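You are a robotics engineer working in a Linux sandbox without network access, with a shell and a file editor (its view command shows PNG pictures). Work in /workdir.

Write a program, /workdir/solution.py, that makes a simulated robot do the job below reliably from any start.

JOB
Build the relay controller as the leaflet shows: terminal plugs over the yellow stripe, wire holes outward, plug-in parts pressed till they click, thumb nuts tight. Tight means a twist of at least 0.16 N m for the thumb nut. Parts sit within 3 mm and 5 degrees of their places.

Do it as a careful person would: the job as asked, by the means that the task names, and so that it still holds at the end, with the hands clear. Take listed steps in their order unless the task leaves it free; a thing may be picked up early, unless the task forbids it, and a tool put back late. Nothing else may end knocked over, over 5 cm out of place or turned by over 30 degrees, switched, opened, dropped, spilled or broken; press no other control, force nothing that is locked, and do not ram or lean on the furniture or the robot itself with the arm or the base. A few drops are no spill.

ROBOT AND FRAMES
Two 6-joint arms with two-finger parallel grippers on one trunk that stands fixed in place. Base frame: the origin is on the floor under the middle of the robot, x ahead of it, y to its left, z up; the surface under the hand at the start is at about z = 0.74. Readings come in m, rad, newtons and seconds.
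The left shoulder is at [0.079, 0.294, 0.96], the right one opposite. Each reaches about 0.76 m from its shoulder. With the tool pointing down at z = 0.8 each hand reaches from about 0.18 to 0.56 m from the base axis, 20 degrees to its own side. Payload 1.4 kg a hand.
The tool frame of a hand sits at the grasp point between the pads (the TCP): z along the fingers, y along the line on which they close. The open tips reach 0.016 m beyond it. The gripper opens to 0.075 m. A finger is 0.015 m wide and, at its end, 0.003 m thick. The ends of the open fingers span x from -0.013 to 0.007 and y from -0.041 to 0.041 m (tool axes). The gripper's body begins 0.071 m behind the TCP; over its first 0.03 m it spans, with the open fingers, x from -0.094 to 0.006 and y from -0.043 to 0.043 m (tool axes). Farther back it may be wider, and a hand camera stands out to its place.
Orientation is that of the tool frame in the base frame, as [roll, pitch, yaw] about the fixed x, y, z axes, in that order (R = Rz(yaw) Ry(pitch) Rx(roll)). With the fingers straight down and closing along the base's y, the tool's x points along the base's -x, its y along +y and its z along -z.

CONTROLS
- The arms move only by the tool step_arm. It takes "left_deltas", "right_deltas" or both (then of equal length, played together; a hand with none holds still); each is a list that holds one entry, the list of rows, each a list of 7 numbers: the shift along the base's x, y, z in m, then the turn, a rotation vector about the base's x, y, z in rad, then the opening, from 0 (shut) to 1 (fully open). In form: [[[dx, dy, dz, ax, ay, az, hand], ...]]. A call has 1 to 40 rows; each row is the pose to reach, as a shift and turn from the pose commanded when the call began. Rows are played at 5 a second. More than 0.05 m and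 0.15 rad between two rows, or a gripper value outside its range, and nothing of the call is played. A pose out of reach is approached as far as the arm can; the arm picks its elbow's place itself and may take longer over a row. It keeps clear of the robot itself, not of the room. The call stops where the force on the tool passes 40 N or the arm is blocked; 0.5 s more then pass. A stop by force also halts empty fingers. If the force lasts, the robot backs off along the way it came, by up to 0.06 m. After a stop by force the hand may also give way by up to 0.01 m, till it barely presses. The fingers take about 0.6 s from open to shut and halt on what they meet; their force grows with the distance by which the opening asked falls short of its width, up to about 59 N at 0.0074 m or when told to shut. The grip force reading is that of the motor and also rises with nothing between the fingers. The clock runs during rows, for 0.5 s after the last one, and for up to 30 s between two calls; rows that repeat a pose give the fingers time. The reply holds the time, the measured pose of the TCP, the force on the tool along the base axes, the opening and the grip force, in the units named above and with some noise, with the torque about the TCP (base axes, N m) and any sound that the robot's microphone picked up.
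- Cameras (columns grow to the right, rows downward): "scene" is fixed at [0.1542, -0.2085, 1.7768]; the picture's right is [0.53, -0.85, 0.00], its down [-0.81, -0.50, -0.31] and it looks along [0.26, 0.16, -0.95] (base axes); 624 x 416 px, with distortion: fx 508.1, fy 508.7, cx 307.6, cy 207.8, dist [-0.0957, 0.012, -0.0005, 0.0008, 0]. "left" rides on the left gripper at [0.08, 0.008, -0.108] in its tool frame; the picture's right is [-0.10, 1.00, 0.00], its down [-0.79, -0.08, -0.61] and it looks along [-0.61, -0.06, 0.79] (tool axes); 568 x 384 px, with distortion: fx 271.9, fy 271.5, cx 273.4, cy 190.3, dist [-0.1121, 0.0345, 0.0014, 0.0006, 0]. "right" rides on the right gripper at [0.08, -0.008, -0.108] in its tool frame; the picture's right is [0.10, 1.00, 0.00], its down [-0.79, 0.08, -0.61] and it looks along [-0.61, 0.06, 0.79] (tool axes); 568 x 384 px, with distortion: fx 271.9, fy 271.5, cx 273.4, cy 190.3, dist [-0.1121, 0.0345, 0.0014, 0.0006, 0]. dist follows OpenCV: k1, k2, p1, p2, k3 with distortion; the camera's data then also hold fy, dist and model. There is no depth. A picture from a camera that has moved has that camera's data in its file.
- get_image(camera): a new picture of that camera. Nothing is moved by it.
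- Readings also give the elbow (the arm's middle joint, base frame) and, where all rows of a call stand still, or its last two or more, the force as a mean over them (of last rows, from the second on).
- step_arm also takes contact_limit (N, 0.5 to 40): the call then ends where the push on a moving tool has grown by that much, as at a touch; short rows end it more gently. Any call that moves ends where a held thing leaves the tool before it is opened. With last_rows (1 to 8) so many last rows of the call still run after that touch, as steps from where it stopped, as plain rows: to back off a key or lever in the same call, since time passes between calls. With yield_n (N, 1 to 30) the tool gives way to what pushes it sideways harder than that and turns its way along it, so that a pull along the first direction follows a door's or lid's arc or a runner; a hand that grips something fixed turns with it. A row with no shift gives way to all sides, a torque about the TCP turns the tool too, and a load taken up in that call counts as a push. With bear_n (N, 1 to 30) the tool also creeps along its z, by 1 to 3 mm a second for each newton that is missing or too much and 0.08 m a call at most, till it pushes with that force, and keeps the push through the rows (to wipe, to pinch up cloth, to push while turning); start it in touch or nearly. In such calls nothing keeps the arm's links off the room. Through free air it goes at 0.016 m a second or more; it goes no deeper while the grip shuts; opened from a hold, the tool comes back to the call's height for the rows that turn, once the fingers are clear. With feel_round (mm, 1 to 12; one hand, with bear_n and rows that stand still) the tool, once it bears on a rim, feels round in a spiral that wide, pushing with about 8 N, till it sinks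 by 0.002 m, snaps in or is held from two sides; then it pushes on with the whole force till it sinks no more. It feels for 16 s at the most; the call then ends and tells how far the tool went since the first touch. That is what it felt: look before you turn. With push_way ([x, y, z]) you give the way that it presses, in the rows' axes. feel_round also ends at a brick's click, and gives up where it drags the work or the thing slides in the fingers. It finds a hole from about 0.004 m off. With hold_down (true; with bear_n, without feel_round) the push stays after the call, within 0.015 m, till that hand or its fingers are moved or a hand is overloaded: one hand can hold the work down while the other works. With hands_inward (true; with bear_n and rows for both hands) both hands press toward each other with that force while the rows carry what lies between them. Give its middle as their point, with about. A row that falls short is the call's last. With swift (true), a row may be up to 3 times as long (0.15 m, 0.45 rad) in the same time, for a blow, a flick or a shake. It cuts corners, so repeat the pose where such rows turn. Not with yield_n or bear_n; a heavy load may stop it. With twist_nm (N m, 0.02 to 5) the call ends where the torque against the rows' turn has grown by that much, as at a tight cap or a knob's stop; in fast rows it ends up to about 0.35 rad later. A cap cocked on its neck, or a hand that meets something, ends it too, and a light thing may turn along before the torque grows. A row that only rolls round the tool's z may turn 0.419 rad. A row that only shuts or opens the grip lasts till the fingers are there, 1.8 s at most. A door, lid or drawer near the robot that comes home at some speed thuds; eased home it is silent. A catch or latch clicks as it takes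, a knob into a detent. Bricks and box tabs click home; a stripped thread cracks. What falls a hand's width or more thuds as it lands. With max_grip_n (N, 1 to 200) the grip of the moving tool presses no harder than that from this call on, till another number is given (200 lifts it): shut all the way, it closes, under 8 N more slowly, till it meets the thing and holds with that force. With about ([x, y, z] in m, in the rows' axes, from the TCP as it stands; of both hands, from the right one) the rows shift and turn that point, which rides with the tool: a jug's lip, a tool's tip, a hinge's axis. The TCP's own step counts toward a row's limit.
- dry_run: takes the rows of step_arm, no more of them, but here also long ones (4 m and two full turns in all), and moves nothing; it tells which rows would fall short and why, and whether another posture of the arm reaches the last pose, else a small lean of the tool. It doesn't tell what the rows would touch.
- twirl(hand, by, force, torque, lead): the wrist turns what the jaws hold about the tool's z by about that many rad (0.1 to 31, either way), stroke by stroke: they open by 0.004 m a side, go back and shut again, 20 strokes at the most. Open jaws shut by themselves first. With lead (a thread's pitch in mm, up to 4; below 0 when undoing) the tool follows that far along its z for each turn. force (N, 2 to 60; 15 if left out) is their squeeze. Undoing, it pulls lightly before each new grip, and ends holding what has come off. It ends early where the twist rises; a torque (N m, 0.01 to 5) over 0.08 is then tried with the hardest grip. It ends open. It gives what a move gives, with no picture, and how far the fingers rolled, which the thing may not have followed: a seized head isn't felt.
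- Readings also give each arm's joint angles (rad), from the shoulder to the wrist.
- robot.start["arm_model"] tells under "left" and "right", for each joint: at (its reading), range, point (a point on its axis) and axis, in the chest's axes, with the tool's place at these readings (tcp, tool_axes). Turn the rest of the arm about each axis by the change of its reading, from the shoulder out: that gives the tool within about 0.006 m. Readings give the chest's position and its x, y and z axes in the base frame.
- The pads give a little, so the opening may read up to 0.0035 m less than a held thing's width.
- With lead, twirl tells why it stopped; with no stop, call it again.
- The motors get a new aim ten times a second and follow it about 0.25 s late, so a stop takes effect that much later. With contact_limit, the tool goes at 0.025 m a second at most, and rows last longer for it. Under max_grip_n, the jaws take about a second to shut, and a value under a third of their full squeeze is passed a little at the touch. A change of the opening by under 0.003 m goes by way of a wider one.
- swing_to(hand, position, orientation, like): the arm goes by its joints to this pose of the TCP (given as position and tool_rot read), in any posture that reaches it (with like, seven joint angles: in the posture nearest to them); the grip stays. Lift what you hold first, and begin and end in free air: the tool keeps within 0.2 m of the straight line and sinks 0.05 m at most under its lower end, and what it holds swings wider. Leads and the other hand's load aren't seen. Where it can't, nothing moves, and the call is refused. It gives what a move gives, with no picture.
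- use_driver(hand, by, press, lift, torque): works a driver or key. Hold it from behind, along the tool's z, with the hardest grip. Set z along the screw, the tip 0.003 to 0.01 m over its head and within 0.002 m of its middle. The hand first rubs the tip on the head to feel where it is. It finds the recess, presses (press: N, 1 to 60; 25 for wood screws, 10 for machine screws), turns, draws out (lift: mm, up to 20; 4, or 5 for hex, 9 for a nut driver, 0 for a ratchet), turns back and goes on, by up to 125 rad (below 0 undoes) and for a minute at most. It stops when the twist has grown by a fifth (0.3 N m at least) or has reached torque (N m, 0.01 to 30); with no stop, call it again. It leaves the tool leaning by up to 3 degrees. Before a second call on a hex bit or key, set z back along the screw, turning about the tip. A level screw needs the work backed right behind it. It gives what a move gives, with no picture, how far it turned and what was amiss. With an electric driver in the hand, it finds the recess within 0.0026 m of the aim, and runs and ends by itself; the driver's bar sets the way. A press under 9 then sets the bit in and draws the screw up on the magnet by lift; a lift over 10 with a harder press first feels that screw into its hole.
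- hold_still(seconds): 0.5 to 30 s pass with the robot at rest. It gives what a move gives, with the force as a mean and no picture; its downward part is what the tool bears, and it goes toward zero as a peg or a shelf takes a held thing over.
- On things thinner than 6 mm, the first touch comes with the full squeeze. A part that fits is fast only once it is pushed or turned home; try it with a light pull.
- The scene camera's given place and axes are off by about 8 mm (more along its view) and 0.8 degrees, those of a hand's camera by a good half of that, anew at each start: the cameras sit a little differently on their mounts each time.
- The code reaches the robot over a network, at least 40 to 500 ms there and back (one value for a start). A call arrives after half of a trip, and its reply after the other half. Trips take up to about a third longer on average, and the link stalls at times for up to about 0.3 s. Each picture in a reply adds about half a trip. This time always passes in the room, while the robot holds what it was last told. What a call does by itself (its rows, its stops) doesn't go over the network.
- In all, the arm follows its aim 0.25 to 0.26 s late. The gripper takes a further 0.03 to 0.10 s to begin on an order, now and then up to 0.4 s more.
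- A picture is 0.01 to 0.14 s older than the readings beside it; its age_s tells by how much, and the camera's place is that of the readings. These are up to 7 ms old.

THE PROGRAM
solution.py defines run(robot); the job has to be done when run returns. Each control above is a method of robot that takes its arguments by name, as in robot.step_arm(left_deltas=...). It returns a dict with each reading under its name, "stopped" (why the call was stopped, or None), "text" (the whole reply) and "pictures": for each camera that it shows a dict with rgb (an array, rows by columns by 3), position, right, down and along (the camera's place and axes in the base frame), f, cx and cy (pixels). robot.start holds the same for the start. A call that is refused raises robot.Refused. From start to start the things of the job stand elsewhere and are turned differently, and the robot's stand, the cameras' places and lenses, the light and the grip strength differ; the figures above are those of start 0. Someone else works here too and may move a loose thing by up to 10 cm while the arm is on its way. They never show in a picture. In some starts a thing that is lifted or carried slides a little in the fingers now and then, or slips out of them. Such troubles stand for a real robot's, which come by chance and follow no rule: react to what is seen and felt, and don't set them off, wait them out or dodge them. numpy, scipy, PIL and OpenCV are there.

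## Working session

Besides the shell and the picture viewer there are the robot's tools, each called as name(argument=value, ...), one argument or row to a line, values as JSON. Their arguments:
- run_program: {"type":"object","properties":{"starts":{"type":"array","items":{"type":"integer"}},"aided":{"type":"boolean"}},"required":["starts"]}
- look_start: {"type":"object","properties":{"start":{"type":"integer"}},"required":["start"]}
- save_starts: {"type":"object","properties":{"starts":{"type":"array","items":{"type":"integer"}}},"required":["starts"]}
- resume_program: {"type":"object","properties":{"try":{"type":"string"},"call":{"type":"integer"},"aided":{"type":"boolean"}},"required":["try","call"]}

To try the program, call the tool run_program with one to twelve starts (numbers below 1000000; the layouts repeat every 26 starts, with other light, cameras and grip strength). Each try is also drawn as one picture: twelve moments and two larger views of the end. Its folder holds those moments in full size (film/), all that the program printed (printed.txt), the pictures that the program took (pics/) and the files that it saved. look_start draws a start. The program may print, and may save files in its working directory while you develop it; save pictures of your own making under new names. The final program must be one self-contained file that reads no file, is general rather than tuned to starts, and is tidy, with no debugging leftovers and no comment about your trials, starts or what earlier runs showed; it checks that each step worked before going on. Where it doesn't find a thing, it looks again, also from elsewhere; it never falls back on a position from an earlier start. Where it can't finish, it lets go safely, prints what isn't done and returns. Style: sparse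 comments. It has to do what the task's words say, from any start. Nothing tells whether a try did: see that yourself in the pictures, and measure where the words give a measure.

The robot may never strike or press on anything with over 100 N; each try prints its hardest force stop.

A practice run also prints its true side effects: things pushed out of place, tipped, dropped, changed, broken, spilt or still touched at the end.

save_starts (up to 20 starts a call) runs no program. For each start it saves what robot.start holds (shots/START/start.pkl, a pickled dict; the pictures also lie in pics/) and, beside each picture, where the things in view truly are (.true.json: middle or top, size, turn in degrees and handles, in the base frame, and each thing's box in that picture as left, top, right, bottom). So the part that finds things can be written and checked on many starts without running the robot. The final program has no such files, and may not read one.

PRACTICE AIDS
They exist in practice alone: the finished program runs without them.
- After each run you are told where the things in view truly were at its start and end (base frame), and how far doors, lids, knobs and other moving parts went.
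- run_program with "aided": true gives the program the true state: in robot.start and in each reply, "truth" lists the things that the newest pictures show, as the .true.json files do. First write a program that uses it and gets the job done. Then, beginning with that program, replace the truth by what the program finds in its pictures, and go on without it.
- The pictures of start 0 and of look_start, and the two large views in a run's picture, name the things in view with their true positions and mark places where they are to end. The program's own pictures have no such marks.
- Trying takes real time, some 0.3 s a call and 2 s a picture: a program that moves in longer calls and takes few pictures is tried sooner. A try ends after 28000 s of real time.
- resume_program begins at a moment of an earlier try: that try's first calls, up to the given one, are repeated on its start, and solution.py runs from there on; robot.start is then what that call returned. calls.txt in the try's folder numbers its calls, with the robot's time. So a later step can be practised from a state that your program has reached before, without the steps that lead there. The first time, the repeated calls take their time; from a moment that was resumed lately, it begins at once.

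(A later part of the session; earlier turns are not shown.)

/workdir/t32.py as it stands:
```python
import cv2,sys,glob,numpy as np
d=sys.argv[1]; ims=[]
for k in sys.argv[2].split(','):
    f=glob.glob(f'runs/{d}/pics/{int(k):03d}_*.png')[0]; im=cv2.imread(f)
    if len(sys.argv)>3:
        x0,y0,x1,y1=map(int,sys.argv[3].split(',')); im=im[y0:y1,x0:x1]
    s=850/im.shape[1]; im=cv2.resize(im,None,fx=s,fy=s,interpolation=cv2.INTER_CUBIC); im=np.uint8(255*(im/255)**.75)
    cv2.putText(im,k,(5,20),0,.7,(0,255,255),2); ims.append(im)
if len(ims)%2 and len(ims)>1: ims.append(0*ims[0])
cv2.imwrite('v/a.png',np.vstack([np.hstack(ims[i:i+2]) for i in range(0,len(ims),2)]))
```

View /workdir/v/a.png

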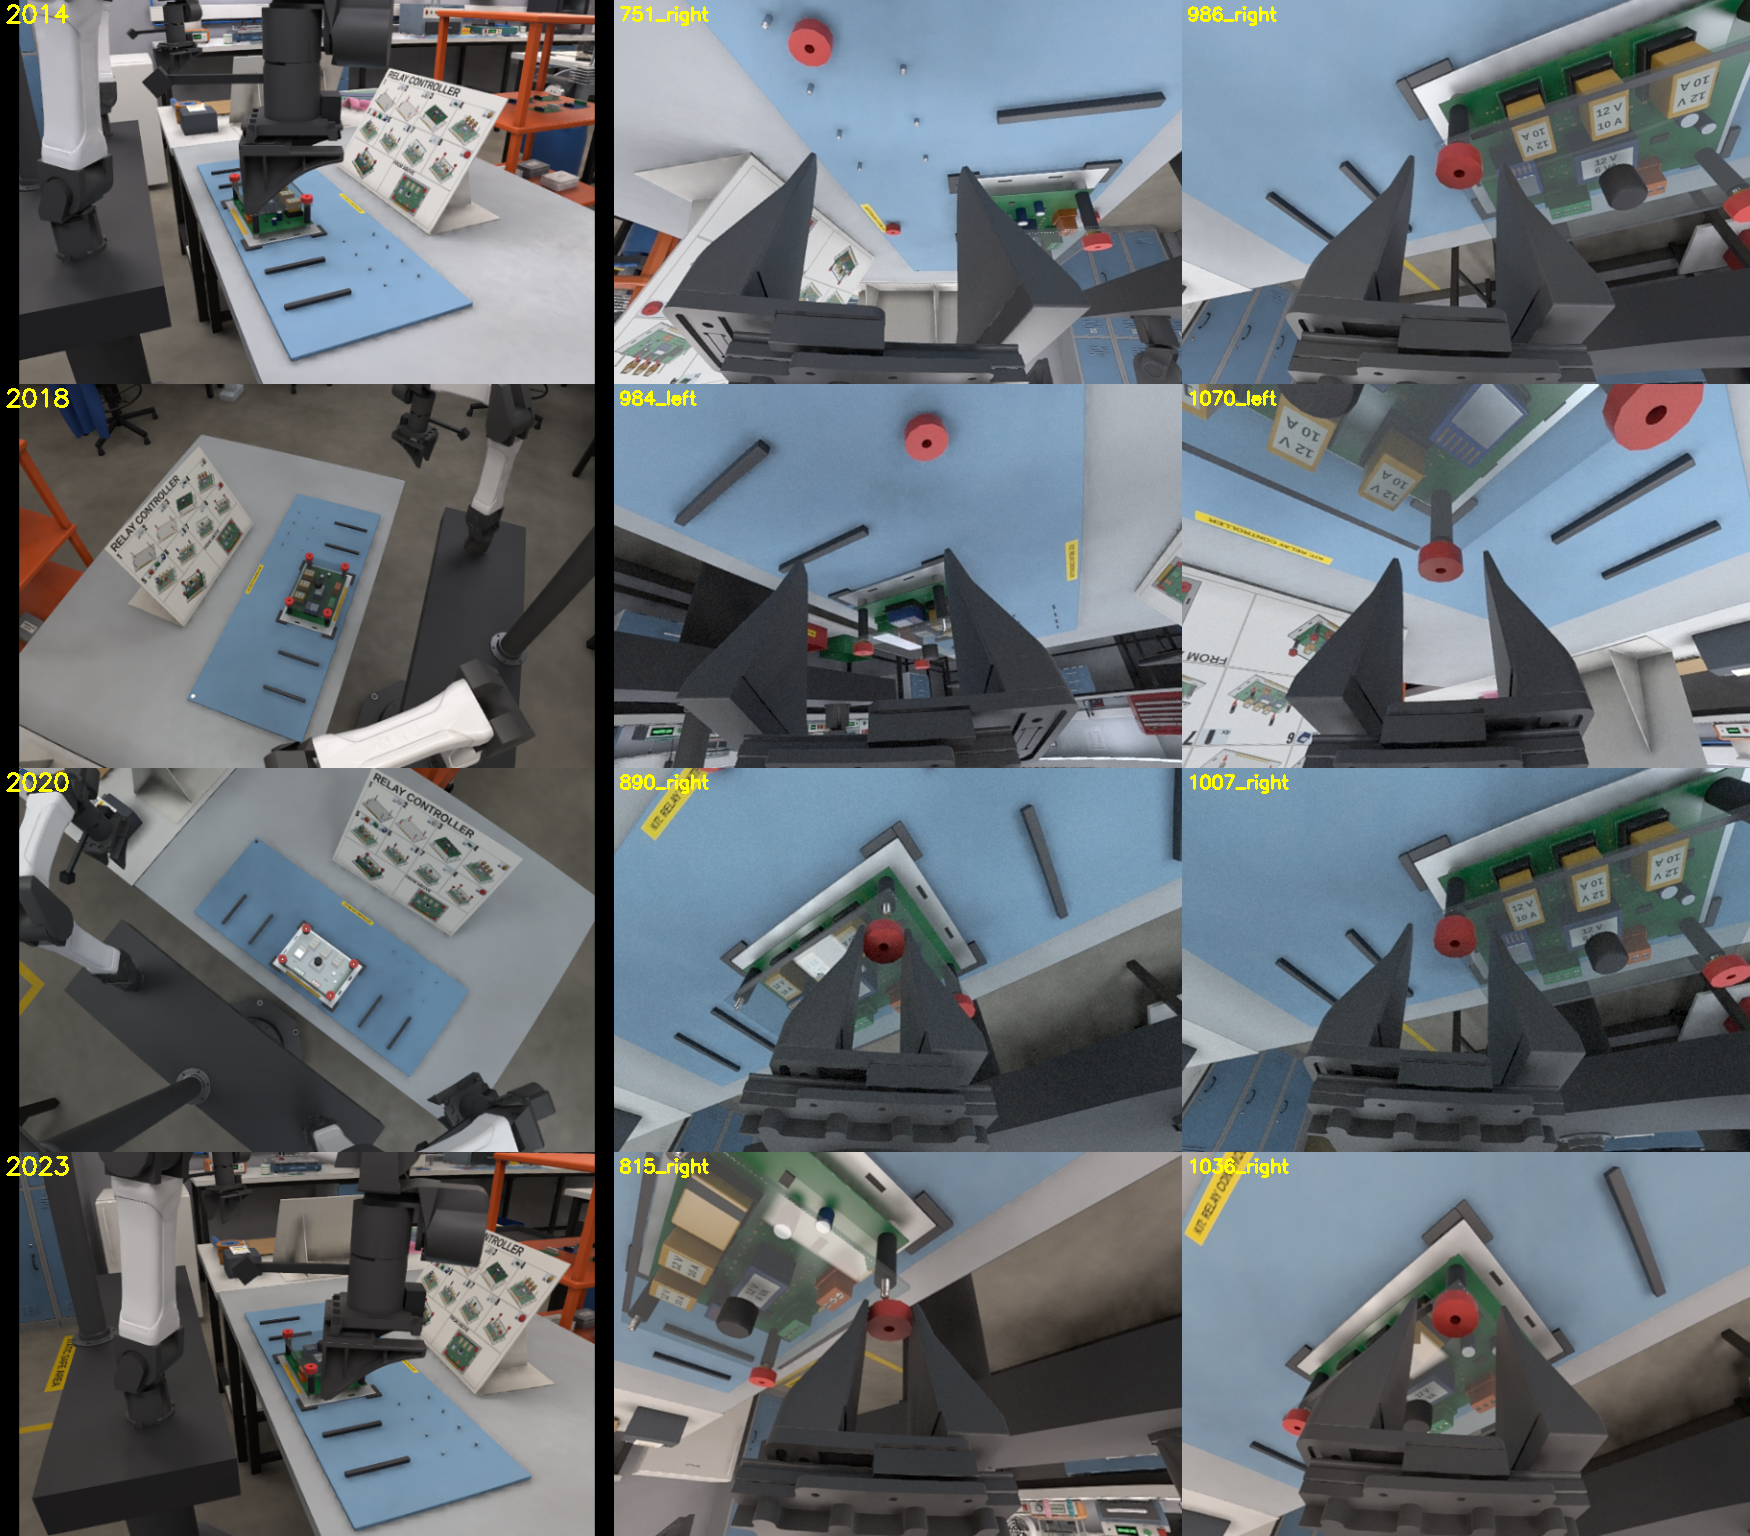

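```bash
cd /workdir; cat src/70_job.py | sed -n 1,462p
```

```text
# ---------------------------------------------------------------- handling parts

SQUEEZE = 45
HARDEST = 200
STEP = 5 * DEG
# A nut runs freely for this angle at least. The twist that is read includes the wrist's friction.
FREE_RUN = 1750 * DEG
TIGHT = 0.42
NUT_LIFT = 0.009
SINKING = spread((1e-5, 1e-5, 0.003), 1e-4)
SEATED = spread(0.001, 0.02)


def spot(bench, arm, part, resting=True):
    """Brings a part's pose up to date from where the hand is; False if it should show and doesn't.

    A resting part's height is known, so what is amiss there is put down to the hand. Any other can only sink."""
    kind, shot = part.kind, bench.look(arm)
    others = neighbours([bench.fixture, *bench.things(part)], part.centre)
    doubt = spread((0.002, 0.002, 0.001 if shot.sure else 0.003), (1e-4, 1e-4, 0.15)) if resting else SINKING
    T, rating = kind.track(shot, part.T, (6, 3, 2) if shot.sure else (12, 6, 3, 2), doubt, others)
    trace('track', shot.share, rating, mmdeg(offset_of(T, part.T)))
    if rating > 0.15:
        amiss = resting * (part.T[2, 3] - T[2, 3])
        part.T, arm.tool = raised(T, amiss), raised(arm.tool, amiss)
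    return rating > 0.15 or shot.sees(apply(part.T, kind.paint.points), others).mean() < 0.4


def pose_in_hand(grip, shot, T, grounded, caution):
    """A held part may have stayed, shifted along the ground, slid down or swung; gives its likeliest pose."""
    kind, across, pivot = grip.part.kind, shot.tool[:3, 1], shot.tool @ TO_PINCH
    ahead = unit(np.cross(across, EZ))
    up = np.cross(ahead, across)
    axes, turns = np.kron(np.eye(2), np.column_stack([ahead, across, up])), (0.2 if grip.wedged else 0.004, 0.03, 0.01)
    shifted, slid, free = (axes @ spread(np.array(d) * MM, turns) @ axes.T
                           for d in ((2, 1, 0.1), (0.1, 0.5, 2), (2, 1, 2)))
    usual = shifted if grounded else slid
    guesses = [(1, np.eye(4), usual),
               *((0.85 if grounded else 0.65, pose(p=a * MM * ahead), shifted) for a in (-9, -6, -3, 3, 6, 9)),
               *((0.55 if grounded else 0.85, pose(p=-a * MM * up), slid) for a in (3, 6, 9, 12)),
               *((0.5, pivot @ turn(1, a * DEG) @ inv(pivot), usual) for a in (-36, -24, -12, 12, 24, 36))]
    fits = [(odds, *kind.track(shot, move @ T, (5, 3, 2), doubt)) for odds, move, doubt in guesses]
    fits = [(min(odds, 0.6) if found[2, 3] > T[2, 3] + 0.002 else odds, found, rating) for odds, found, rating in fits]
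    odds, found, _ = max(fits, key=lambda fit: fit[0] ** caution * (fit[2] + 0.1))
    return found if odds > 0.8 else kind.track(shot, found, (3, 2), free)[0]


def sense(bench, grip, grounded=False, caution=2):
    """Looks how a held part sits in the fingers."""
    arm, kind, height = grip.arm, grip.part.kind, grip.T[2, 3]
    if not grip.holding:
        raise Mishap(f"the {kind.name} isn't in the fingers")
    shot = bench.look(arm, [(kind.shape, grip.T)])
    T = pose_in_hand(grip, shot, raised(grip.T, grounded * (height - grip.T[2, 3])), grounded, caution)
    trace('sense', shot.share, grounded, mmdeg(offset_of(inv(arm.tool) @ T, inv(grip.hold))), T)
    grip.hold = inv(T) @ arm.tool
    arm.load = apply(inv(grip.hold), np.vstack([kind.paint.points, kind.shape.corners]))


def straddle(bench, grip):
    """Brings the open fingers down round a part."""
    arm, part, kind = grip.arm, grip.part, grip.part.kind
    tool = part.T @ grip.hold
    depth = apply(part.T, kind.paint.points)[:, 2].max() - apply(tool, gripper_probes(grip.span))[:, 2].min()
    tried_before = any(norm(T[:3, 3] - tool[:3, 3]) < 0.02 for other in bench.arms for T in other.setbacks)
    bench.go(arm, arm.above(tool, depth + 0.018), grip.span + 2 * grip.gap)
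    if not spot(bench, arm, part) and not tried_before:
        raise Mishap(f"the {kind.name} isn't where it was")
    drift = np.zeros(3)
    for _ in range(3):
        tool = part.T @ grip.hold
        down = arm.lifted(arm.joints(pose(p=-drift) @ tool), depth + 0.01)[::-1]
        arm.follow(np.vstack([arm.q, down]), 0.15)
        miss = apply(arm.tool, PINCH) - apply(tool, PINCH)
        trace('down', miss @ tool[:3, :3] * 1e3)
        if miss[2] < 0.005 and norm(miss) < 0.007:
            break
        if arm.adrift:
            raise Mishap(f"the {arm.hand} arm can't get down to the {kind.name}")
        drift += np.clip(0.7 * miss * (1, 1, 0), -0.004, 0.004)
        arm.follow(arm.lifted(arm.q, 0.015), 0.3)
        spot(bench, arm, part)
    else:
        raise Mishap(f"the fingers don't get round the {kind.name}")
    spot(bench, arm, part)
    for _ in range(3):
        tool = part.T @ grip.hold
        miss = (apply(arm.tool, PINCH) - apply(tool, PINCH)) @ tool[:3, :3]
        trace('miss', miss * 1e3)
        if (abs(miss) < (0.002, 0.003, 0.002)).all():
            break
        arm.glide(tool, 0.04)


def pick(bench, grip):
    arm, part, kind = grip.arm, grip.part, grip.part.kind
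    straddle(bench, grip)
    arm.pinch(HARDEST if kind.large else SQUEEZE)
    if grip.wedged:
        trace('wedged', arm.width * 1e3)
        arm.grip(grip.span + 2 * RELEASE_GAP)
        arm.pinch(SQUEEZE)
    trace('gripped', arm.width * 1e3, grip.span * 1e3)
    seat = inv(arm.tool) @ part.T
    across = unit(EY - seat[:3, 2] * seat[1, 2]) if kind.round and grip.axis < 2 else seat[:3, grip.axis]
    pinch = apply(seat, kind.pinch if grip.axis < 2 else kind.shape.centre)
    squaring = pose(rotation(np.cross(across * np.sign(across[1]), EY)), pinch * (1, 0, 1)) @ pose(p=-pinch)
    grip.hold, bench.grip = inv(squaring @ seat), grip
    bench.parts.remove(part)
    arm.heard = ""
    sense(bench, grip, grounded=True)


def hand_back(bench, T):
    """Notes that the held part now rests in this pose."""
    grip, bench.grip = bench.grip, None
    grip.arm.load, grip.part.T = np.zeros((0, 3)), T
    bench.parts.append(grip.part)


def release(bench, grip, T):
    hand_back(bench, T)
    grip.arm.grip(grip.span + 2 * RELEASE_GAP)
    grip.arm.follow(grip.arm.lifted(grip.arm.q, 0.02), 0.2)


def set_down(bench, grip, T, rest):
    arm = grip.arm
    bench.go(arm, arm.above(T @ grip.hold, 0.022))
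    sense(bench, grip)
    arm.glide(raised(T, -0.003) @ grip.hold, 0.1)
    trace('set', mmdeg(offset_of(grip.T, T)))
    release(bench, grip, rest)


def put_by(bench, grip):
    """Lowers a held part onto whatever is under it."""
    drop = bench.terrain().clearance(grip.T, grip.part.kind.paint.points, 0)
    grip.arm.glide(raised(grip.arm.tool, -max(drop, 0)))
    release(bench, grip, grip.T)


def engaged(grip, entry):
    """Whether a held part is so near its mate that it may be caught on it."""
    return norm(grip.T[:2, 3] - entry[:2, 3]) < 0.007 and grip.T[2, 3] < entry[2, 3] + 0.004


def stays(grip, way, lift):
    """Tries with a light pull, up and then aside, whether a held part is caught on its stud."""
    arm = grip.arm
    before = arm.tool
    above = raised(before, lift)
    pulled = pose(p=0.011 * unit(way * (1, 1, 0))) @ above
    arm.follow(np.vstack([arm.q, arm.joints(np.array([above, pulled]))]), 0.1)
    caught = norm(arm.tool[:2, 3] - before[:2, 3]) < 0.007
    trace('stays', norm(arm.tool[:2, 3] - before[:2, 3]) / 0.011, (arm.tool[:3, 3] - before[:3, 3]) * 1e3, (pulled[:3, 3] - before[:3, 3]) * 1e3, arm.width * 1e3, arm.heard)
    if not grip.holding:
        raise Mishap(f"the {grip.part.kind.name} has slipped out")
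    if caught:
        arm.glide(before, 0.1)
    return caught


def dives(bench, grip, entry):
    """Lowers a held part onto its mate time after time, each time where it most likely fits; yields where it lands."""
    arm = grip.arm
    if engaged(grip, entry):
        yield grip.T[:3, 3] - entry[:3, 3]
    bench.go(arm, arm.above(entry @ grip.hold, 0.018))
    sense(bench, grip)
    spots = np.mgrid[-14:15, -14:15, :1][..., 0].transpose(1, 2, 0) * 0.5 * MM
    belief, drift = (1 + (norm(spots) / 0.002) ** 2) ** -2, np.zeros(3)
    for attempt in range(9):
        best = spots.reshape(-1, 3)[ndimage.gaussian_filter(belief, 2).argmax()]
        target = pose(p=best - drift) @ entry
        if attempt:
            arm.follow(arm.lifted(arm.q, max(entry[2, 3] - grip.T[2, 3], 0) + 0.008), 0.2)
            sense(bench, grip, caution=2 if attempt < 2 else 1)
        cocked = grip.wedged and abs(grip.hold[2, 1]) > 0.06
        if cocked or joint_margin(arm.calibration.joints(target @ grip.hold)) < -0.03:
            return
        if arm.adrift:
            arm.regain(bench.terrain())
        arm.settle(raised(target, 0.007) @ grip.hold)
        if not attempt:
            sense(bench, grip)
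        trace('over', mmdeg(offset_of(grip.T, target)))
        down = np.array([raised(target, z) @ grip.hold for z in (0.004, -0.009)])
        arm.follow(np.vstack([arm.q, arm.joints(down)]), 0.06)
        landed = grip.T[:3, 3] - entry[:3, 3]
        trace('dive', attempt, best[:2] * 1e3, drift[:2] * 1e3, landed * 1e3)
        if not grip.holding:
            raise Mishap(f"the {grip.part.kind.name} has slipped out")
        yield landed
        landed = landed * (1, 1, 0)
        belief *= 1 - 0.85 * np.exp(-(norm(spots - landed) / 0.0017) ** 4)
        drift += np.clip(landed - best, -0.004, 0.004) / min(attempt + 1.5, 3)


def lower(bench, grip, goal):
    """Slides a part down its studs; False if it jams or has gone down beside them."""
    arm, pushes, height = grip.arm, [12, 8, 5], grip.T[2, 3] - goal[2, 3]
    for z in np.linspace(height, -0.004, 2 + int(abs(height) / 0.02))[1:]:
        target = raised(goal, z)
        arm.glide(target @ grip.hold)
        trace('lowered', mmdeg(offset_of(grip.T, goal)))
        while pushes and grip.holding and grip.T[2, 3] > target[2, 3] + 0.006:
            arm.push(pushes.pop(), grip.T[:3, 3])
            arm.settle(target @ grip.hold)
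            trace('pushed', mmdeg(offset_of(grip.T, goal)))
        if grip.T[2, 3] > target[2, 3] + 0.01 or not grip.holding:
            break
    sense(bench, grip, caution=1)
    miss = grip.T[:3, 3] - goal[:3, 3]
    if grip.part.kind.large:
        return norm(miss[:2]) < 0.0045 and miss[2] < 0.004
    return norm(miss[:2]) < 0.006 and miss[2] < 0.012 and stays(grip, miss, 0.003)


def press(bench, grip, goal):
    """Presses a part into its socket, harder each time, till it clicks or is seen to be home."""
    for newtons in (10, 17, 24):
        pressed = grip.arm.push(newtons, grip.T[:3, 3])
        trace('press', newtons, mmdeg(offset_of(grip.T, goal)), grip.arm.heard)
        if grip.arm.clicked or not pressed:
            return grip.arm.clicked
        sense(bench, grip)
    return norm((grip.T[:3, 3] - goal[:3, 3]) * (1, 1, 2)) < 0.003


def stroke_of(arm, place, hold):
    """The longest run of a nut's poses, turning clockwise, that the arm can follow with this hold."""
    poses = pose(p=place) @ turn(2, -np.arange(0, 4 * np.pi, STEP))
    runs, count = ndimage.label(arm.strain(poses @ hold) < 1.7)
    return poses[runs == 1 + np.bincount(runs)[1:].argmax()] if count else poses[:0]


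def screw(bench, arm, tools, speed, newtons):
    """Turns the nut in the fingers along these poses, bit by bit once it may seat; True if it gets tight."""
    place = apply(tools[0], PINCH)
    stud = norm(STUDS - place[:2]).argmin()
    while len(tools):
        count = int(max((FREE_RUN - bench.turned[stud]) / STEP, np.interp(bench.twists[stud], (0.15, TIGHT), (9, 2))))
        aims = arm.paced(np.vstack([arm.q, arm.joints(tools[:count])]), speed)
        bench.turned[stud] += len(tools[:count]) * STEP
        tools = tools[count:]
        if not arm.play(aims + [arm.bearing(q, -newtons * EZ, place) for q in aims], swift=True):
            arm.setbacks.append(arm.tool)
            raise Mishap(f"the turn was cut short: {arm.stopped}")
        trace('screw', count * 5, int(bench.turned[stud] / DEG), arm.width * 1e3, arm.twist, (inverse(arm.hand, arm.aim) - arm.q)[5], arm.heard)
        bench.twists[stud] = max(bench.twists[stud], arm.twist)
        if arm.twist > TIGHT:
            arm.call("hold_still", seconds=0.5)
            if arm.twist > 0.85 * TIGHT:
                return True
    return False


def start_nut(bench, grip, entry, landed):
    """Gives a nut that has found its stud a first turn; True if the thread has caught."""
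    arm = grip.arm
    if landed[2] > -0.0007 and norm(landed[:2]) > 0.0013 and not stays(grip, entry[:3, 3], NUT_LIFT):
        return False
    tools = stroke_of(arm, np.r_[entry[:2, 3], grip.T[2, 3]], grip.hold) @ grip.hold
    if len(tools):
        screw(bench, arm, tools[norm(offset_of(tools, arm.tool)[:, 3:]).argmin():], 1.0, 3)
    return stays(grip, entry[:3, 3], NUT_LIFT)


def tighten(bench, arm, part):
    """Runs a started nut down, stroke by stroke."""
    tilts = np.array([0, 10, -10, 20, -20]) * DEG
    holds = tool_pose(0.0115 * EZ, 0, tilts) @ inv(TO_PINCH)
    hold = max(holds, key=lambda hold: len(stroke_of(arm, part.T[:3, 3], hold)) - 30 * abs(hold[2, 0]))
    length = len(stroke_of(arm, part.T[:3, 3], hold))
    for stroke in range(int(2 * FREE_RUN / (length * STEP)) if length > 5 else 0):
        tools = stroke_of(arm, part.T[:3, 3], hold) @ hold
        arm.grip(0.044)
        back = tools[norm(offset_of(tools, arm.tool)[:, 3:]).argmin()::-1]
        arm.follow(np.vstack([arm.q, arm.joints(raised(back, 0.001))]), 2.2, swift=True)
        if stroke % 2 == 0 and not spot(bench, arm, part, resting=False):
            break
        trace('back', length * 5, mmdeg(offset_of(arm.tool, tools[0])), part.T[2, 3] * 1e3)
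        arm.grip(0, max_grip_n=HARDEST)
        if arm.adrift or abs(arm.width - NUT.spans[0]) > 0.005:
            break
        if screw(bench, arm, raised(tools, arm.tool[2, 3] - tools[0, 2, 3]), 2.0, 1):
            arm.grip(0.044)
            if part.T[2, 3] < STACK_Z[NUT] + 0.004:
                return
    raise Mishap("the thumb nut doesn't run down")


def shows_in_place(bench, arm, part):
    others = neighbours([bench.fixture, *bench.things(part)], part.centre)

    def shows(shot):
        return part.kind.track(shot, part.T, (3, 2), SEATED, others)[1] > 0.3

    return shows(bench.look(arm)) or any(map(shows, bench.survey(part.centre[None], 2, (), part)))


def check_sockets(bench):
    """Looks whether all that was plugged in is still there. An empty socket shows some of its plug's edges."""
    def shows(part, shot):
        others = neighbours([bench.fixture, *bench.things(part)], part.centre)
        share = fit_pose([shot], part.kind.shape, part.T, (3, 2), SEATED, others)[1]
        trace('check', part.kind.name, share)
        return share > (0.4 if part.kind in (GREEN_PLUG, ORANGE_PLUG) else 0.12)

    shots = []
    for part in bench.parts:
        if part.fitted and part.kind.name in SOCKETS and not any(shows(part, shot) for shot in shots):
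            shots += bench.survey(part.centre[None], 2, shots, part)
            part.fitted = any(shows(part, shot) for shot in shots)


def fit(bench, grip, goal):
    """Brings a held part home; False if it is still in the fingers."""
    arm, part, kind = grip.arm, grip.part, grip.part.kind
    plugs_in, jams = kind.name in SOCKETS, 0
    entry = raised(goal, RIM_Z - SEAT_Z if plugs_in else STUD_TOP - goal[2, 3])
    if kind is NUT:
        entry = [*stroke_of(arm, entry[:3, 3], grip.hold), entry][0]
    for landed in dives(bench, grip, entry):
        if kind is NUT:
            if start_nut(bench, grip, entry, landed):
                hand_back(bench, pose(p=np.r_[goal[:2, 3], np.clip(grip.T[2, 3], goal[2, 3], STUD_TOP - 0.002)]))
                tighten(bench, arm, part)
                part.T, part.fitted = goal, True
                return True
        elif plugs_in and (arm.clicked or landed[2] < -0.003):
            if press(bench, grip, goal):
                release(bench, grip, goal)
                part.fitted = True
                return True
            jams += 1
            if jams == 3:
                break
        elif not plugs_in and landed[2] < -0.006 and lower(bench, grip, goal):
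            release(bench, grip, goal)
            part.fitted = not kind.large or shows_in_place(bench, arm, part)
            return True
    return False


# ---------------------------------------------------------------- the job

def open_goals(bench, kind):
    if kind.name in SOCKETS:
        goals = [shift(x * MM, y * MM, BOARD_Z + SEAT_Z) for x, y in SOCKETS[kind.name]]
    else:
        goals = [shift(x, y, STACK_Z[kind]) for x, y in ([(0, 0)] if kind.large else STUDS)]
    return [T for T in goals if all(norm(T[:2, 3] - part.T[:2, 3]) > 0.01 for part in bench.fitted(kind))]


def seek(bench, kind):
    """Looks for missing parts round the place where one was lost, and then over the whole table."""
    place, bench.lost, shots = bench.lost, None, []
    hints = [raised(goal, 0.003) for goal in open_goals(bench, kind)]
    if place is not None:
        near = TABLE_AREA[np.argsort(norm((TABLE_AREA - place)[:, :2]))[:45]]
        shots = bench.survey(near, 4)
        bench.search([kind], shots, near, hints, least=0.45)
    if bench.missing(kind):
        shots += bench.survey(TABLE_AREA, 16)
        bench.search([kind], shots, TABLE_AREA, hints)
    trace('sought', kind.name, place, len(shots), *[part.T for part in bench.loose(kind)])


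def fetch(bench, kind):
    plan = Plan(bench, kind, open_goals(bench, kind))
    part = min(bench.loose(kind), key=lambda part: plan.taking(part).cost)
    if not bench.inspect(part):
        return
    for goal in open_goals(bench, kind) if kind.reversible else ():
        if norm(part.T[:3, 3] - goal[:3, 3]) < 0.002:
            part.T = goal
            part.fitted = shows_in_place(bench, bench.busy, part)
    if part.fitted:
        return
    grip = plan.taking(part)
    if grip.hold is None:
        bench.forget(part)
        raise Mishap(f"the fingers can't get at the {kind.name}")
    tool = part.T @ grip.hold
    trace('====', kind.name, grip.arm.hand, grip.cost, grip.gap, part.T, tool)
    try:
        pick(bench, grip)
    except Mishap:
        grip.arm.setbacks.append(tool)
        bench.phantoms.append(part.T[:3, 3])
        raise


def deliver(bench, grip):
    kind = grip.part.kind
    plan = Plan(bench, kind, open_goals(bench, kind))
    goal, cost = plan.fitting(grip.arm, grip.hold, grip.span, bench.terrain())
    T, rest, detour = plan.leaving(grip)
    misses = norm(offset_of(plan.goals, grip.T) * (1, 1, 0, 0.02, 0.02, 0.02))
    if misses.min() < 0.007:
        goal, cost = plan.goals[misses.argmin()], 0
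    trace('goal', goal, cost, T, detour)
    if goal is not None and cost <= detour and grip.tries < 2:
        grip.tries += 1
        try:
            if fit(bench, grip, goal):
                return
        except Mishap:
            grip.arm.setbacks.append(goal @ grip.hold)
            raise
    grip.tries += 2
    if kind is NUT and misses.min() < 0.007 and stays(grip, goal[:3, 3], NUT_LIFT):
        release(bench, grip, grip.T)
    elif T is None or grip.tries > 6:
        put_by(bench, grip)
    else:
        set_down(bench, grip, T, rest)


def recover(bench):
    """Notes a part that has left the fingers, and frees empty fingers."""
    grip, arm = bench.grip, bench.busy
    if grip and not grip.holding:
        bench.grip, bench.lost, arm.load = None, grip.T[:3, 3], np.zeros((0, 3))
    if arm and not bench.grip and arm.opening == 0:
        arm.grip(arm.width + 0.012)


def advance(bench, kind):
    """Takes the next step with the parts of this kind."""
    try:
        recover(bench)
        if bench.grip:
            deliver(bench, bench.grip)
        elif bench.lost is not None or not bench.loose(kind):
            seek(bench, kind)
        else:
            fetch(bench, kind)
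    except (Mishap, ValueError) as mishap:
        bench.note(mishap)


def withdraw(bench):
    """Sets down what is still held and takes the hands clear."""
    for _ in range(6):
        try:
            recover(bench)
            if bench.grip:
                bench.grip.tries += 2
                deliver(bench, bench.grip)
            bench.park()
            return
        except Mishap as mishap:
            bench.note(mishap)
    print("Not done: taking the hands clear")


def build(bench):
```

```bash
cd /workdir; python3 - <<'E'
import cv2,glob,os,numpy as np
fs=sorted(glob.glob('runs/030_start2023/pics/*.png'),key=lambda f:int(os.path.basename(f).split('_')[0]))
fs=[f for f in fs if 255<=int(os.path.basename(f).split('_')[0])<=400]
ims=[]
for f in fs[:48]:
    im=cv2.resize(cv2.imread(f),(284,192),interpolation=cv2.INTER_AREA); im=np.uint8(255*(im/255)**.75); cv2.putText(im,os.path.basename(f)[:-4],(3,14),0,.5,(0,255,255),1); ims.append(im)
while len(ims)%6: ims.append(0*ims[0])
cv2.imwrite('v/b.png',np.vstack([np.hstack(ims[i:i+6]) for i in range(0,len(ims),6)]))
E
```

```text
(no output)
```

View /workdir/v/b.png

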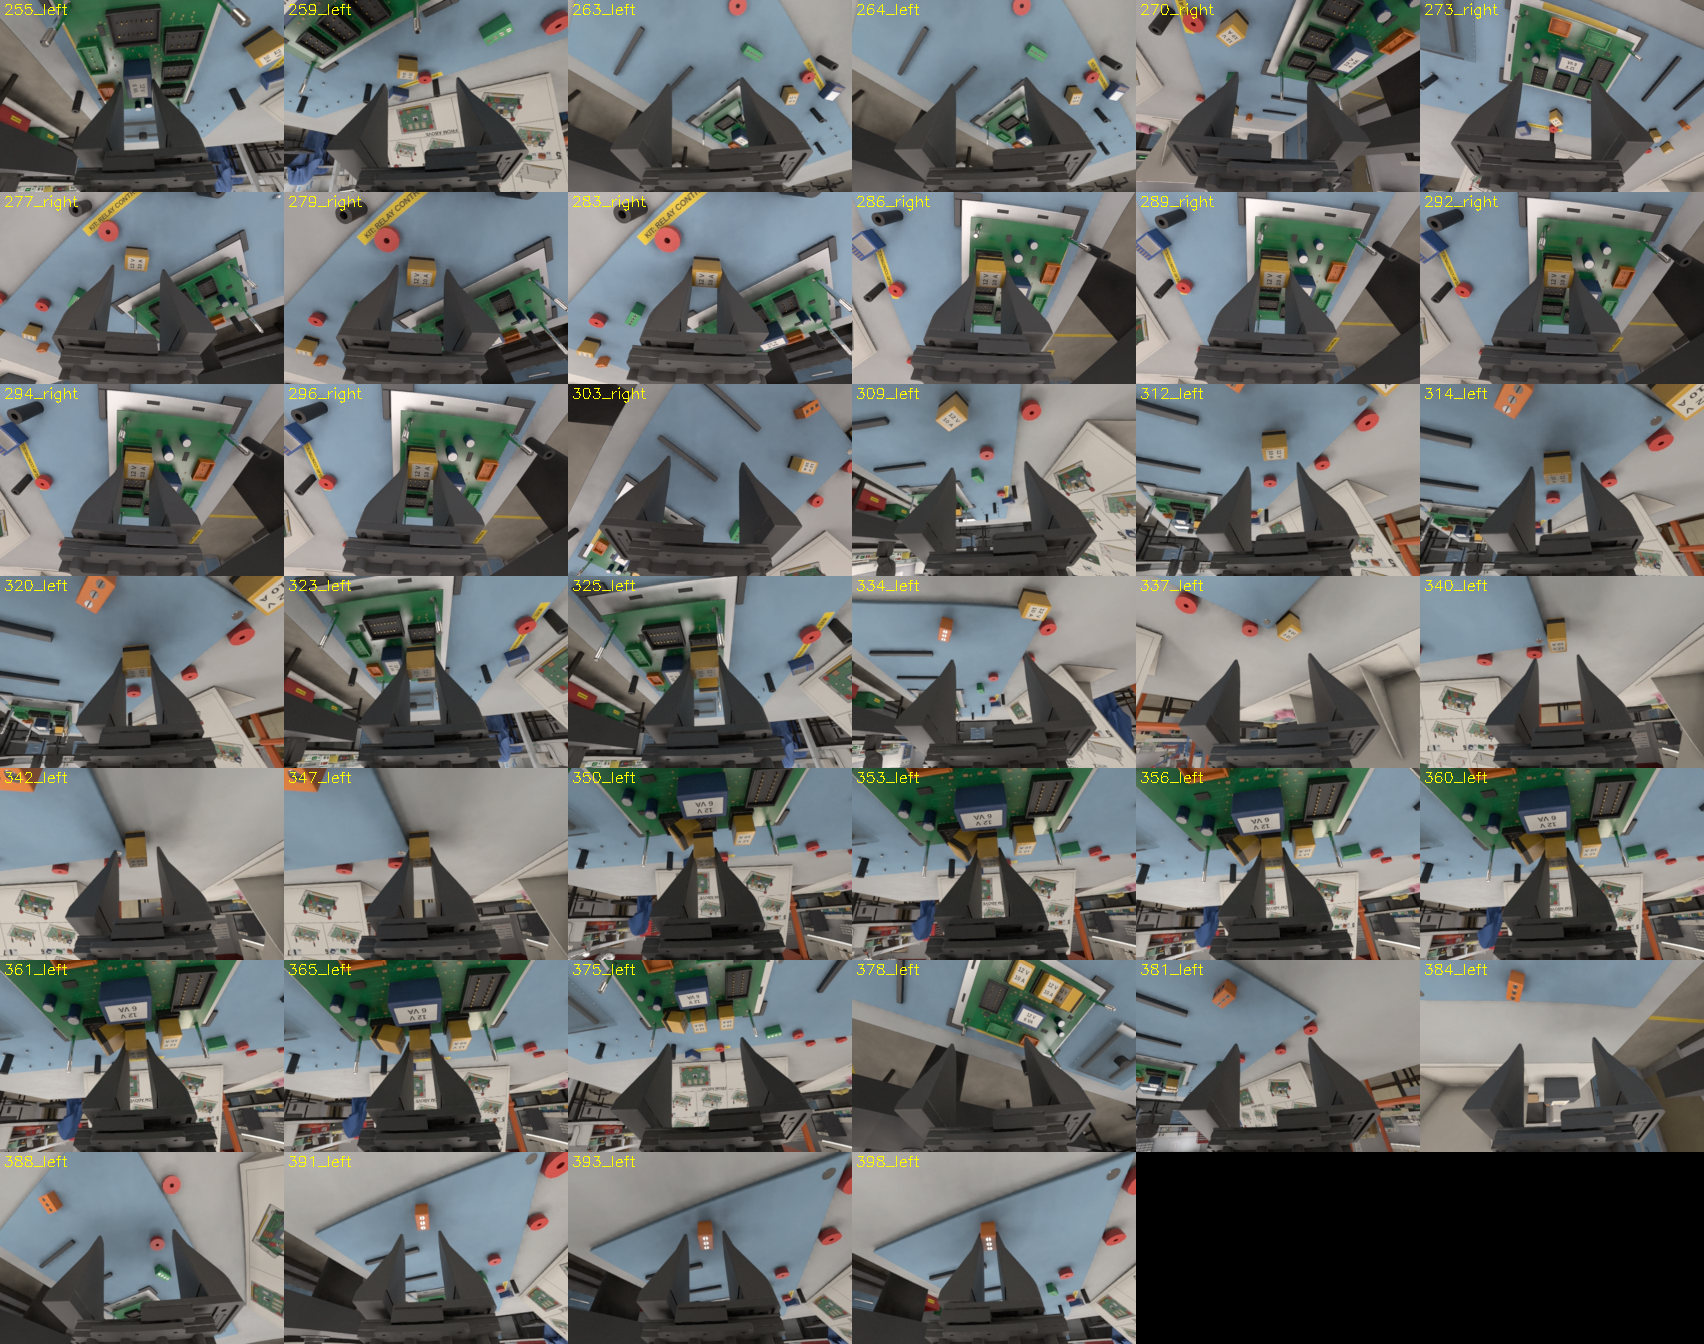

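```bash
cd /workdir; python3 t32.py 030_start2023 289,292,296,350,375,378 150,40,430,220; sed -n 95,125p src/30_models.py; grep -n "class Kind" -A48 src/30_models.py; grep -h "press" runs/02[01]_*/printed.txt runs/019_*/printed.txt | awk '{print $0}' | grep -v click | cut -c1-160 | head -40;  grep -h " press" runs/02[01]_*/printed.txt runs/019_*/printed.txt | grep -c click; grep -n "def push" -A22 src/40_arm.py; grep -n "clicked" -B1 -A3 src/40_arm.py
```

```text
        self.large, self.round = spans is not None, spins > 2
        self.shape = self.shaded = Shape(solids, 5 if self.large else 2)
        self.paint = Paint(self.shape, 12 if self.large else np.median(self.shape.size) / MM / 4.5)
        self.pinch = np.array(pinch) * MM
        self.patch = self.shape.centre if patch is None else np.array(patch) * MM
        self.spans = np.array(spans) * MM if self.large else self.shape.size
        if colour == "nylon":
            self.shaded = Shape([dict(solids[0], colour="any"), *(dict(s, outside="any") for s in solids[1:])], 2)

    def track(self, shot, T, reaches, doubt, others=()):
        """Fits and rates the pose of such a part under the hand, in whose shade nylon shows no colour to go by."""
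        T, share = fit_pose([shot], self.shaded, T, reaches, doubt, others)
        return T, share * (self.paint.rating([shot], T, others) if self.shaded is self.shape else 0.8)


SHORT_SPACER = Kind("short spacer", tube_solids(12, "nylon", "dark"), "nylon", 4, (0, 0, 9), 24, reversible=True)
LONG_SPACER = Kind("long spacer", tube_solids(38, "dark", "dark"), "dark", 4, (0, 0, 25), 24, reversible=True)
RELAY = Kind("relay", [box(13.9, 9.9, (0, 30), "amber"), box(14.05, 10.05, (2, 8.4), "dark", weight=0.5),
                       box(10, 8.2, level(30), "pale", "amber")], "amber", 3, (0, 0, 21), 2)
ORANGE_PLUG = Kind("orange plug", plug_solids(3, "orange"), "orange", 1, (0, 0, 17))
GREEN_PLUG = Kind("green plug", plug_solids(4, "green"), "green", 1, (0, 0, 17))
MODULE = Kind("processor module", [box(17.9, 12.9, (0, 18.4), "navy"),
                                   box((-16, 4.9), 10.5, level(18.9), "metal", "navy")], "navy", 1, (0, 0, 16))
NUT = Kind("thumb nut", [rod(0, 0, 11.8, (4, 14), "red"), rod(0, 0, 6, (0, 4), "amber", weight=0.5),
                         rod(0, 0, 2.7, level(14), "red", "red")], "red", 4, (0, 0, 9.5), 24, patch=(0, 0, 9))
BOARD = Kind("board", board_solids(), "orange", 1, (-6, 0, 15), spans=(26, 38, 0), patch=(-49.5, -30, 6))
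COVER = Kind("cover", cover_solids(), "dark", 1, (0, 0, 12), 2, spans=(22, 22, 0))
ORDER = (SHORT_SPACER, BOARD, RELAY, ORANGE_PLUG, GREEN_PLUG, MODULE, LONG_SPACER, COVER, NUT)
STACK_Z = {SHORT_SPACER: PLATE_Z, BOARD: BOARD_Z, LONG_SPACER: BOARD_Z + 1.6 * MM,
           COVER: COVER_Z, NUT: COVER_Z + 3 * MM}
SMALL_KINDS = (RELAY, MODULE, GREEN_PLUG, ORANGE_PLUG, NUT, LONG_SPACER, SHORT_SPACER)
90:class Kind:
91-    """A sort of part. It is spotted by a patch of its colour and pinched at a point, across any axis with a span."""
92-
93-    def __init__(self, name, solids, colour, count, pinch, spins=1, spans=None, reversible=False, patch=None):
94-        self.name, self.colour, self.count, self.spins, self.reversible = name, colour, count, spins, reversible
95-        self.large, self.round = spans is not None, spins > 2
96-        self.shape = self.shaded = Shape(solids, 5 if self.large else 2)
97-        self.paint = Paint(self.shape, 12 if self.large else np.median(self.shape.size) / MM / 4.5)
98-        self.pinch = np.array(pinch) * MM
99-        self.patch = self.shape.centre if patch is None else np.array(patch) * MM
100-        self.spans = np.array(spans) * MM if self.large else self.shape.size
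101-        if colour == "nylon":
102-            self.shaded = Shape([dict(solids[0], colour="any"), *(dict(s, outside="any") for s in solids[1:])], 2)
103-
104-    def track(self, shot, T, reaches, doubt, others=()):
105-        """Fits and rates the pose of such a part under the hand, in whose shade nylon shows no colour to go by."""
106-        T, share = fit_pose([shot], self.shaded, T, reaches, doubt, others)
107-        return T, share * (self.paint.rating([shot], T, others) if self.shaded is self.shape else 0.8)
108-
109-
110-SHORT_SPACER = Kind("short spacer", tube_solids(12, "nylon", "dark"), "nylon", 4, (0, 0, 9), 24, reversible=True)
111-LONG_SPACER = Kind("long spacer", tube_solids(38, "dark", "dark"), "dark", 4, (0, 0, 25), 24, reversible=True)
112-RELAY = Kind("relay", [box(13.9, 9.9, (0, 30), "amber"), box(14.05, 10.05, (2, 8.4), "dark", weight=0.5),
113-                       box(10, 8.2, level(30), "pale", "amber")], "amber", 3, (0, 0, 21), 2)
114-ORANGE_PLUG = Kind("orange plug", plug_solids(3, "orange"), "orange", 1, (0, 0, 17))
115-GREEN_PLUG = Kind("green plug", plug_solids(4, "green"), "green", 1, (0, 0, 17))
116-MODULE = Kind("processor module", [box(17.9, 12.9, (0, 18.4), "navy"),
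117-                                   box((-16, 4.9), 10.5, level(18.9), "metal", "navy")], "navy", 1, (0, 0, 16))
118-NUT = Kind("thumb nut", [rod(0, 0, 11.8, (4, 14), "red"), rod(0, 0, 6, (0, 4), "amber", weight=0.5),
119-                         rod(0, 0, 2.7, level(14), "red", "red")], "red", 4, (0, 0, 9.5), 24, patch=(0, 0, 9))
120-BOARD = Kind("board", board_solids(), "orange", 1, (-6, 0, 15), spans=(26, 38, 0), patch=(-49.5, -30, 6))
121-COVER = Kind("cover", cover_solids(), "dark", 1, (0, 0, 12), 2, spans=(22, 22, 0))
122-ORDER = (SHORT_SPACER, BOARD, RELAY, ORANGE_PLUG, GREEN_PLUG, MODULE, LONG_SPACER, COVER, NUT)
123-STACK_Z = {SHORT_SPACER: PLATE_Z, BOARD: BOARD_Z, LONG_SPACER: BOARD_Z + 1.6 * MM,
124-           COVER: COVER_Z, NUT: COVER_Z + 3 * MM}
125-SMALL_KINDS = (RELAY, MODULE, GREEN_PLUG, ORANGE_PLUG, NUT, LONG_SPACER, SHORT_SPACER)
126-
127-
128-# ---------------------------------------------------------------- the gripper
129-
130-# The outline that the hand's camera sees of a finger, in mm in the tool frame, y counted from its pad.
131-FINGER_OUTLINE = np.array([[7.3, 21.34, -46.35], [7.29, 7.34, -12.91], [7.06, 2.53, 14.69], [6.39, 0.05, 14.67],
132-                           [-4.11, 0.14, 15.15], [-16.57, 0.11, 1.28], [-48.42, 2.29, -33.78]]) * MM
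133-FINGER_HULLS = [np.array(hull) * MM for hull in (
134-    [[7, 0, 15], [7, 2.5, 15], [-4, 0, 15], [-4, 2.5, 15],
135-     [7.3, 0, -13], [7.3, 7.4, -13], [-29, 0, -13], [-29, 7.4, -13]],
136-    [[7.3, 0, -13], [7.3, 7.4, -13], [-29, 0, -13], [-29, 7.4, -13], [7.3, 24, -52], [7.3, 24, -71], [7.3, 1, -71],
137-     [-65, 2, -52], [-65, 24, -52], [-80, 2, -71], [-80, 24, -71]])]
138-PALM_HULL = np.array(list(itertools.product((-94, 7), (-58, 58), (-63, -100)))) * MM
0
214:    def push(self, newtons, point):
215-        """Presses straight down on what the hand touches, rocking it a little, and eases off again."""
216-        down = np.array([0.3, 0.6, 0.85, 1, 1, 1, 1, 1, 0.6, 0.25, 0.08])
217-        rock = np.zeros((len(down), 2))
218-        rock[3:7] = (0.1, 0), (-0.1, 0), (0, 0.1), (0, -0.1)
219-        return self.play(self.q + self.bearing(self.q, newtons * np.c_[rock, -down], point))
220-
221-    def grip(self, opening, **options):
222-        self.opening = min(opening, FULL_OPENING)
223-        return self.play([self.q] * (4 if opening == 0 else 2), **options)
224-
225-    def pinch(self, newtons):
226-        """Shuts the fingers gently till they come to rest, and then with this force."""
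227-        for _ in range(4):
228-            before = self.width
229-            self.grip(0, max_grip_n=6)
230-            if before - self.width < 0.002:
231-                break
232-        self.grip(0, max_grip_n=newtons)
233-
234-    def picture(self):
235-        """A picture taken once the arm has come to rest."""
236-        for _ in range(5):
41-    @property
42:    def clicked(self):
43-        return "snap" in self.heard or "click" in self.heard
44-
45-    @property
```

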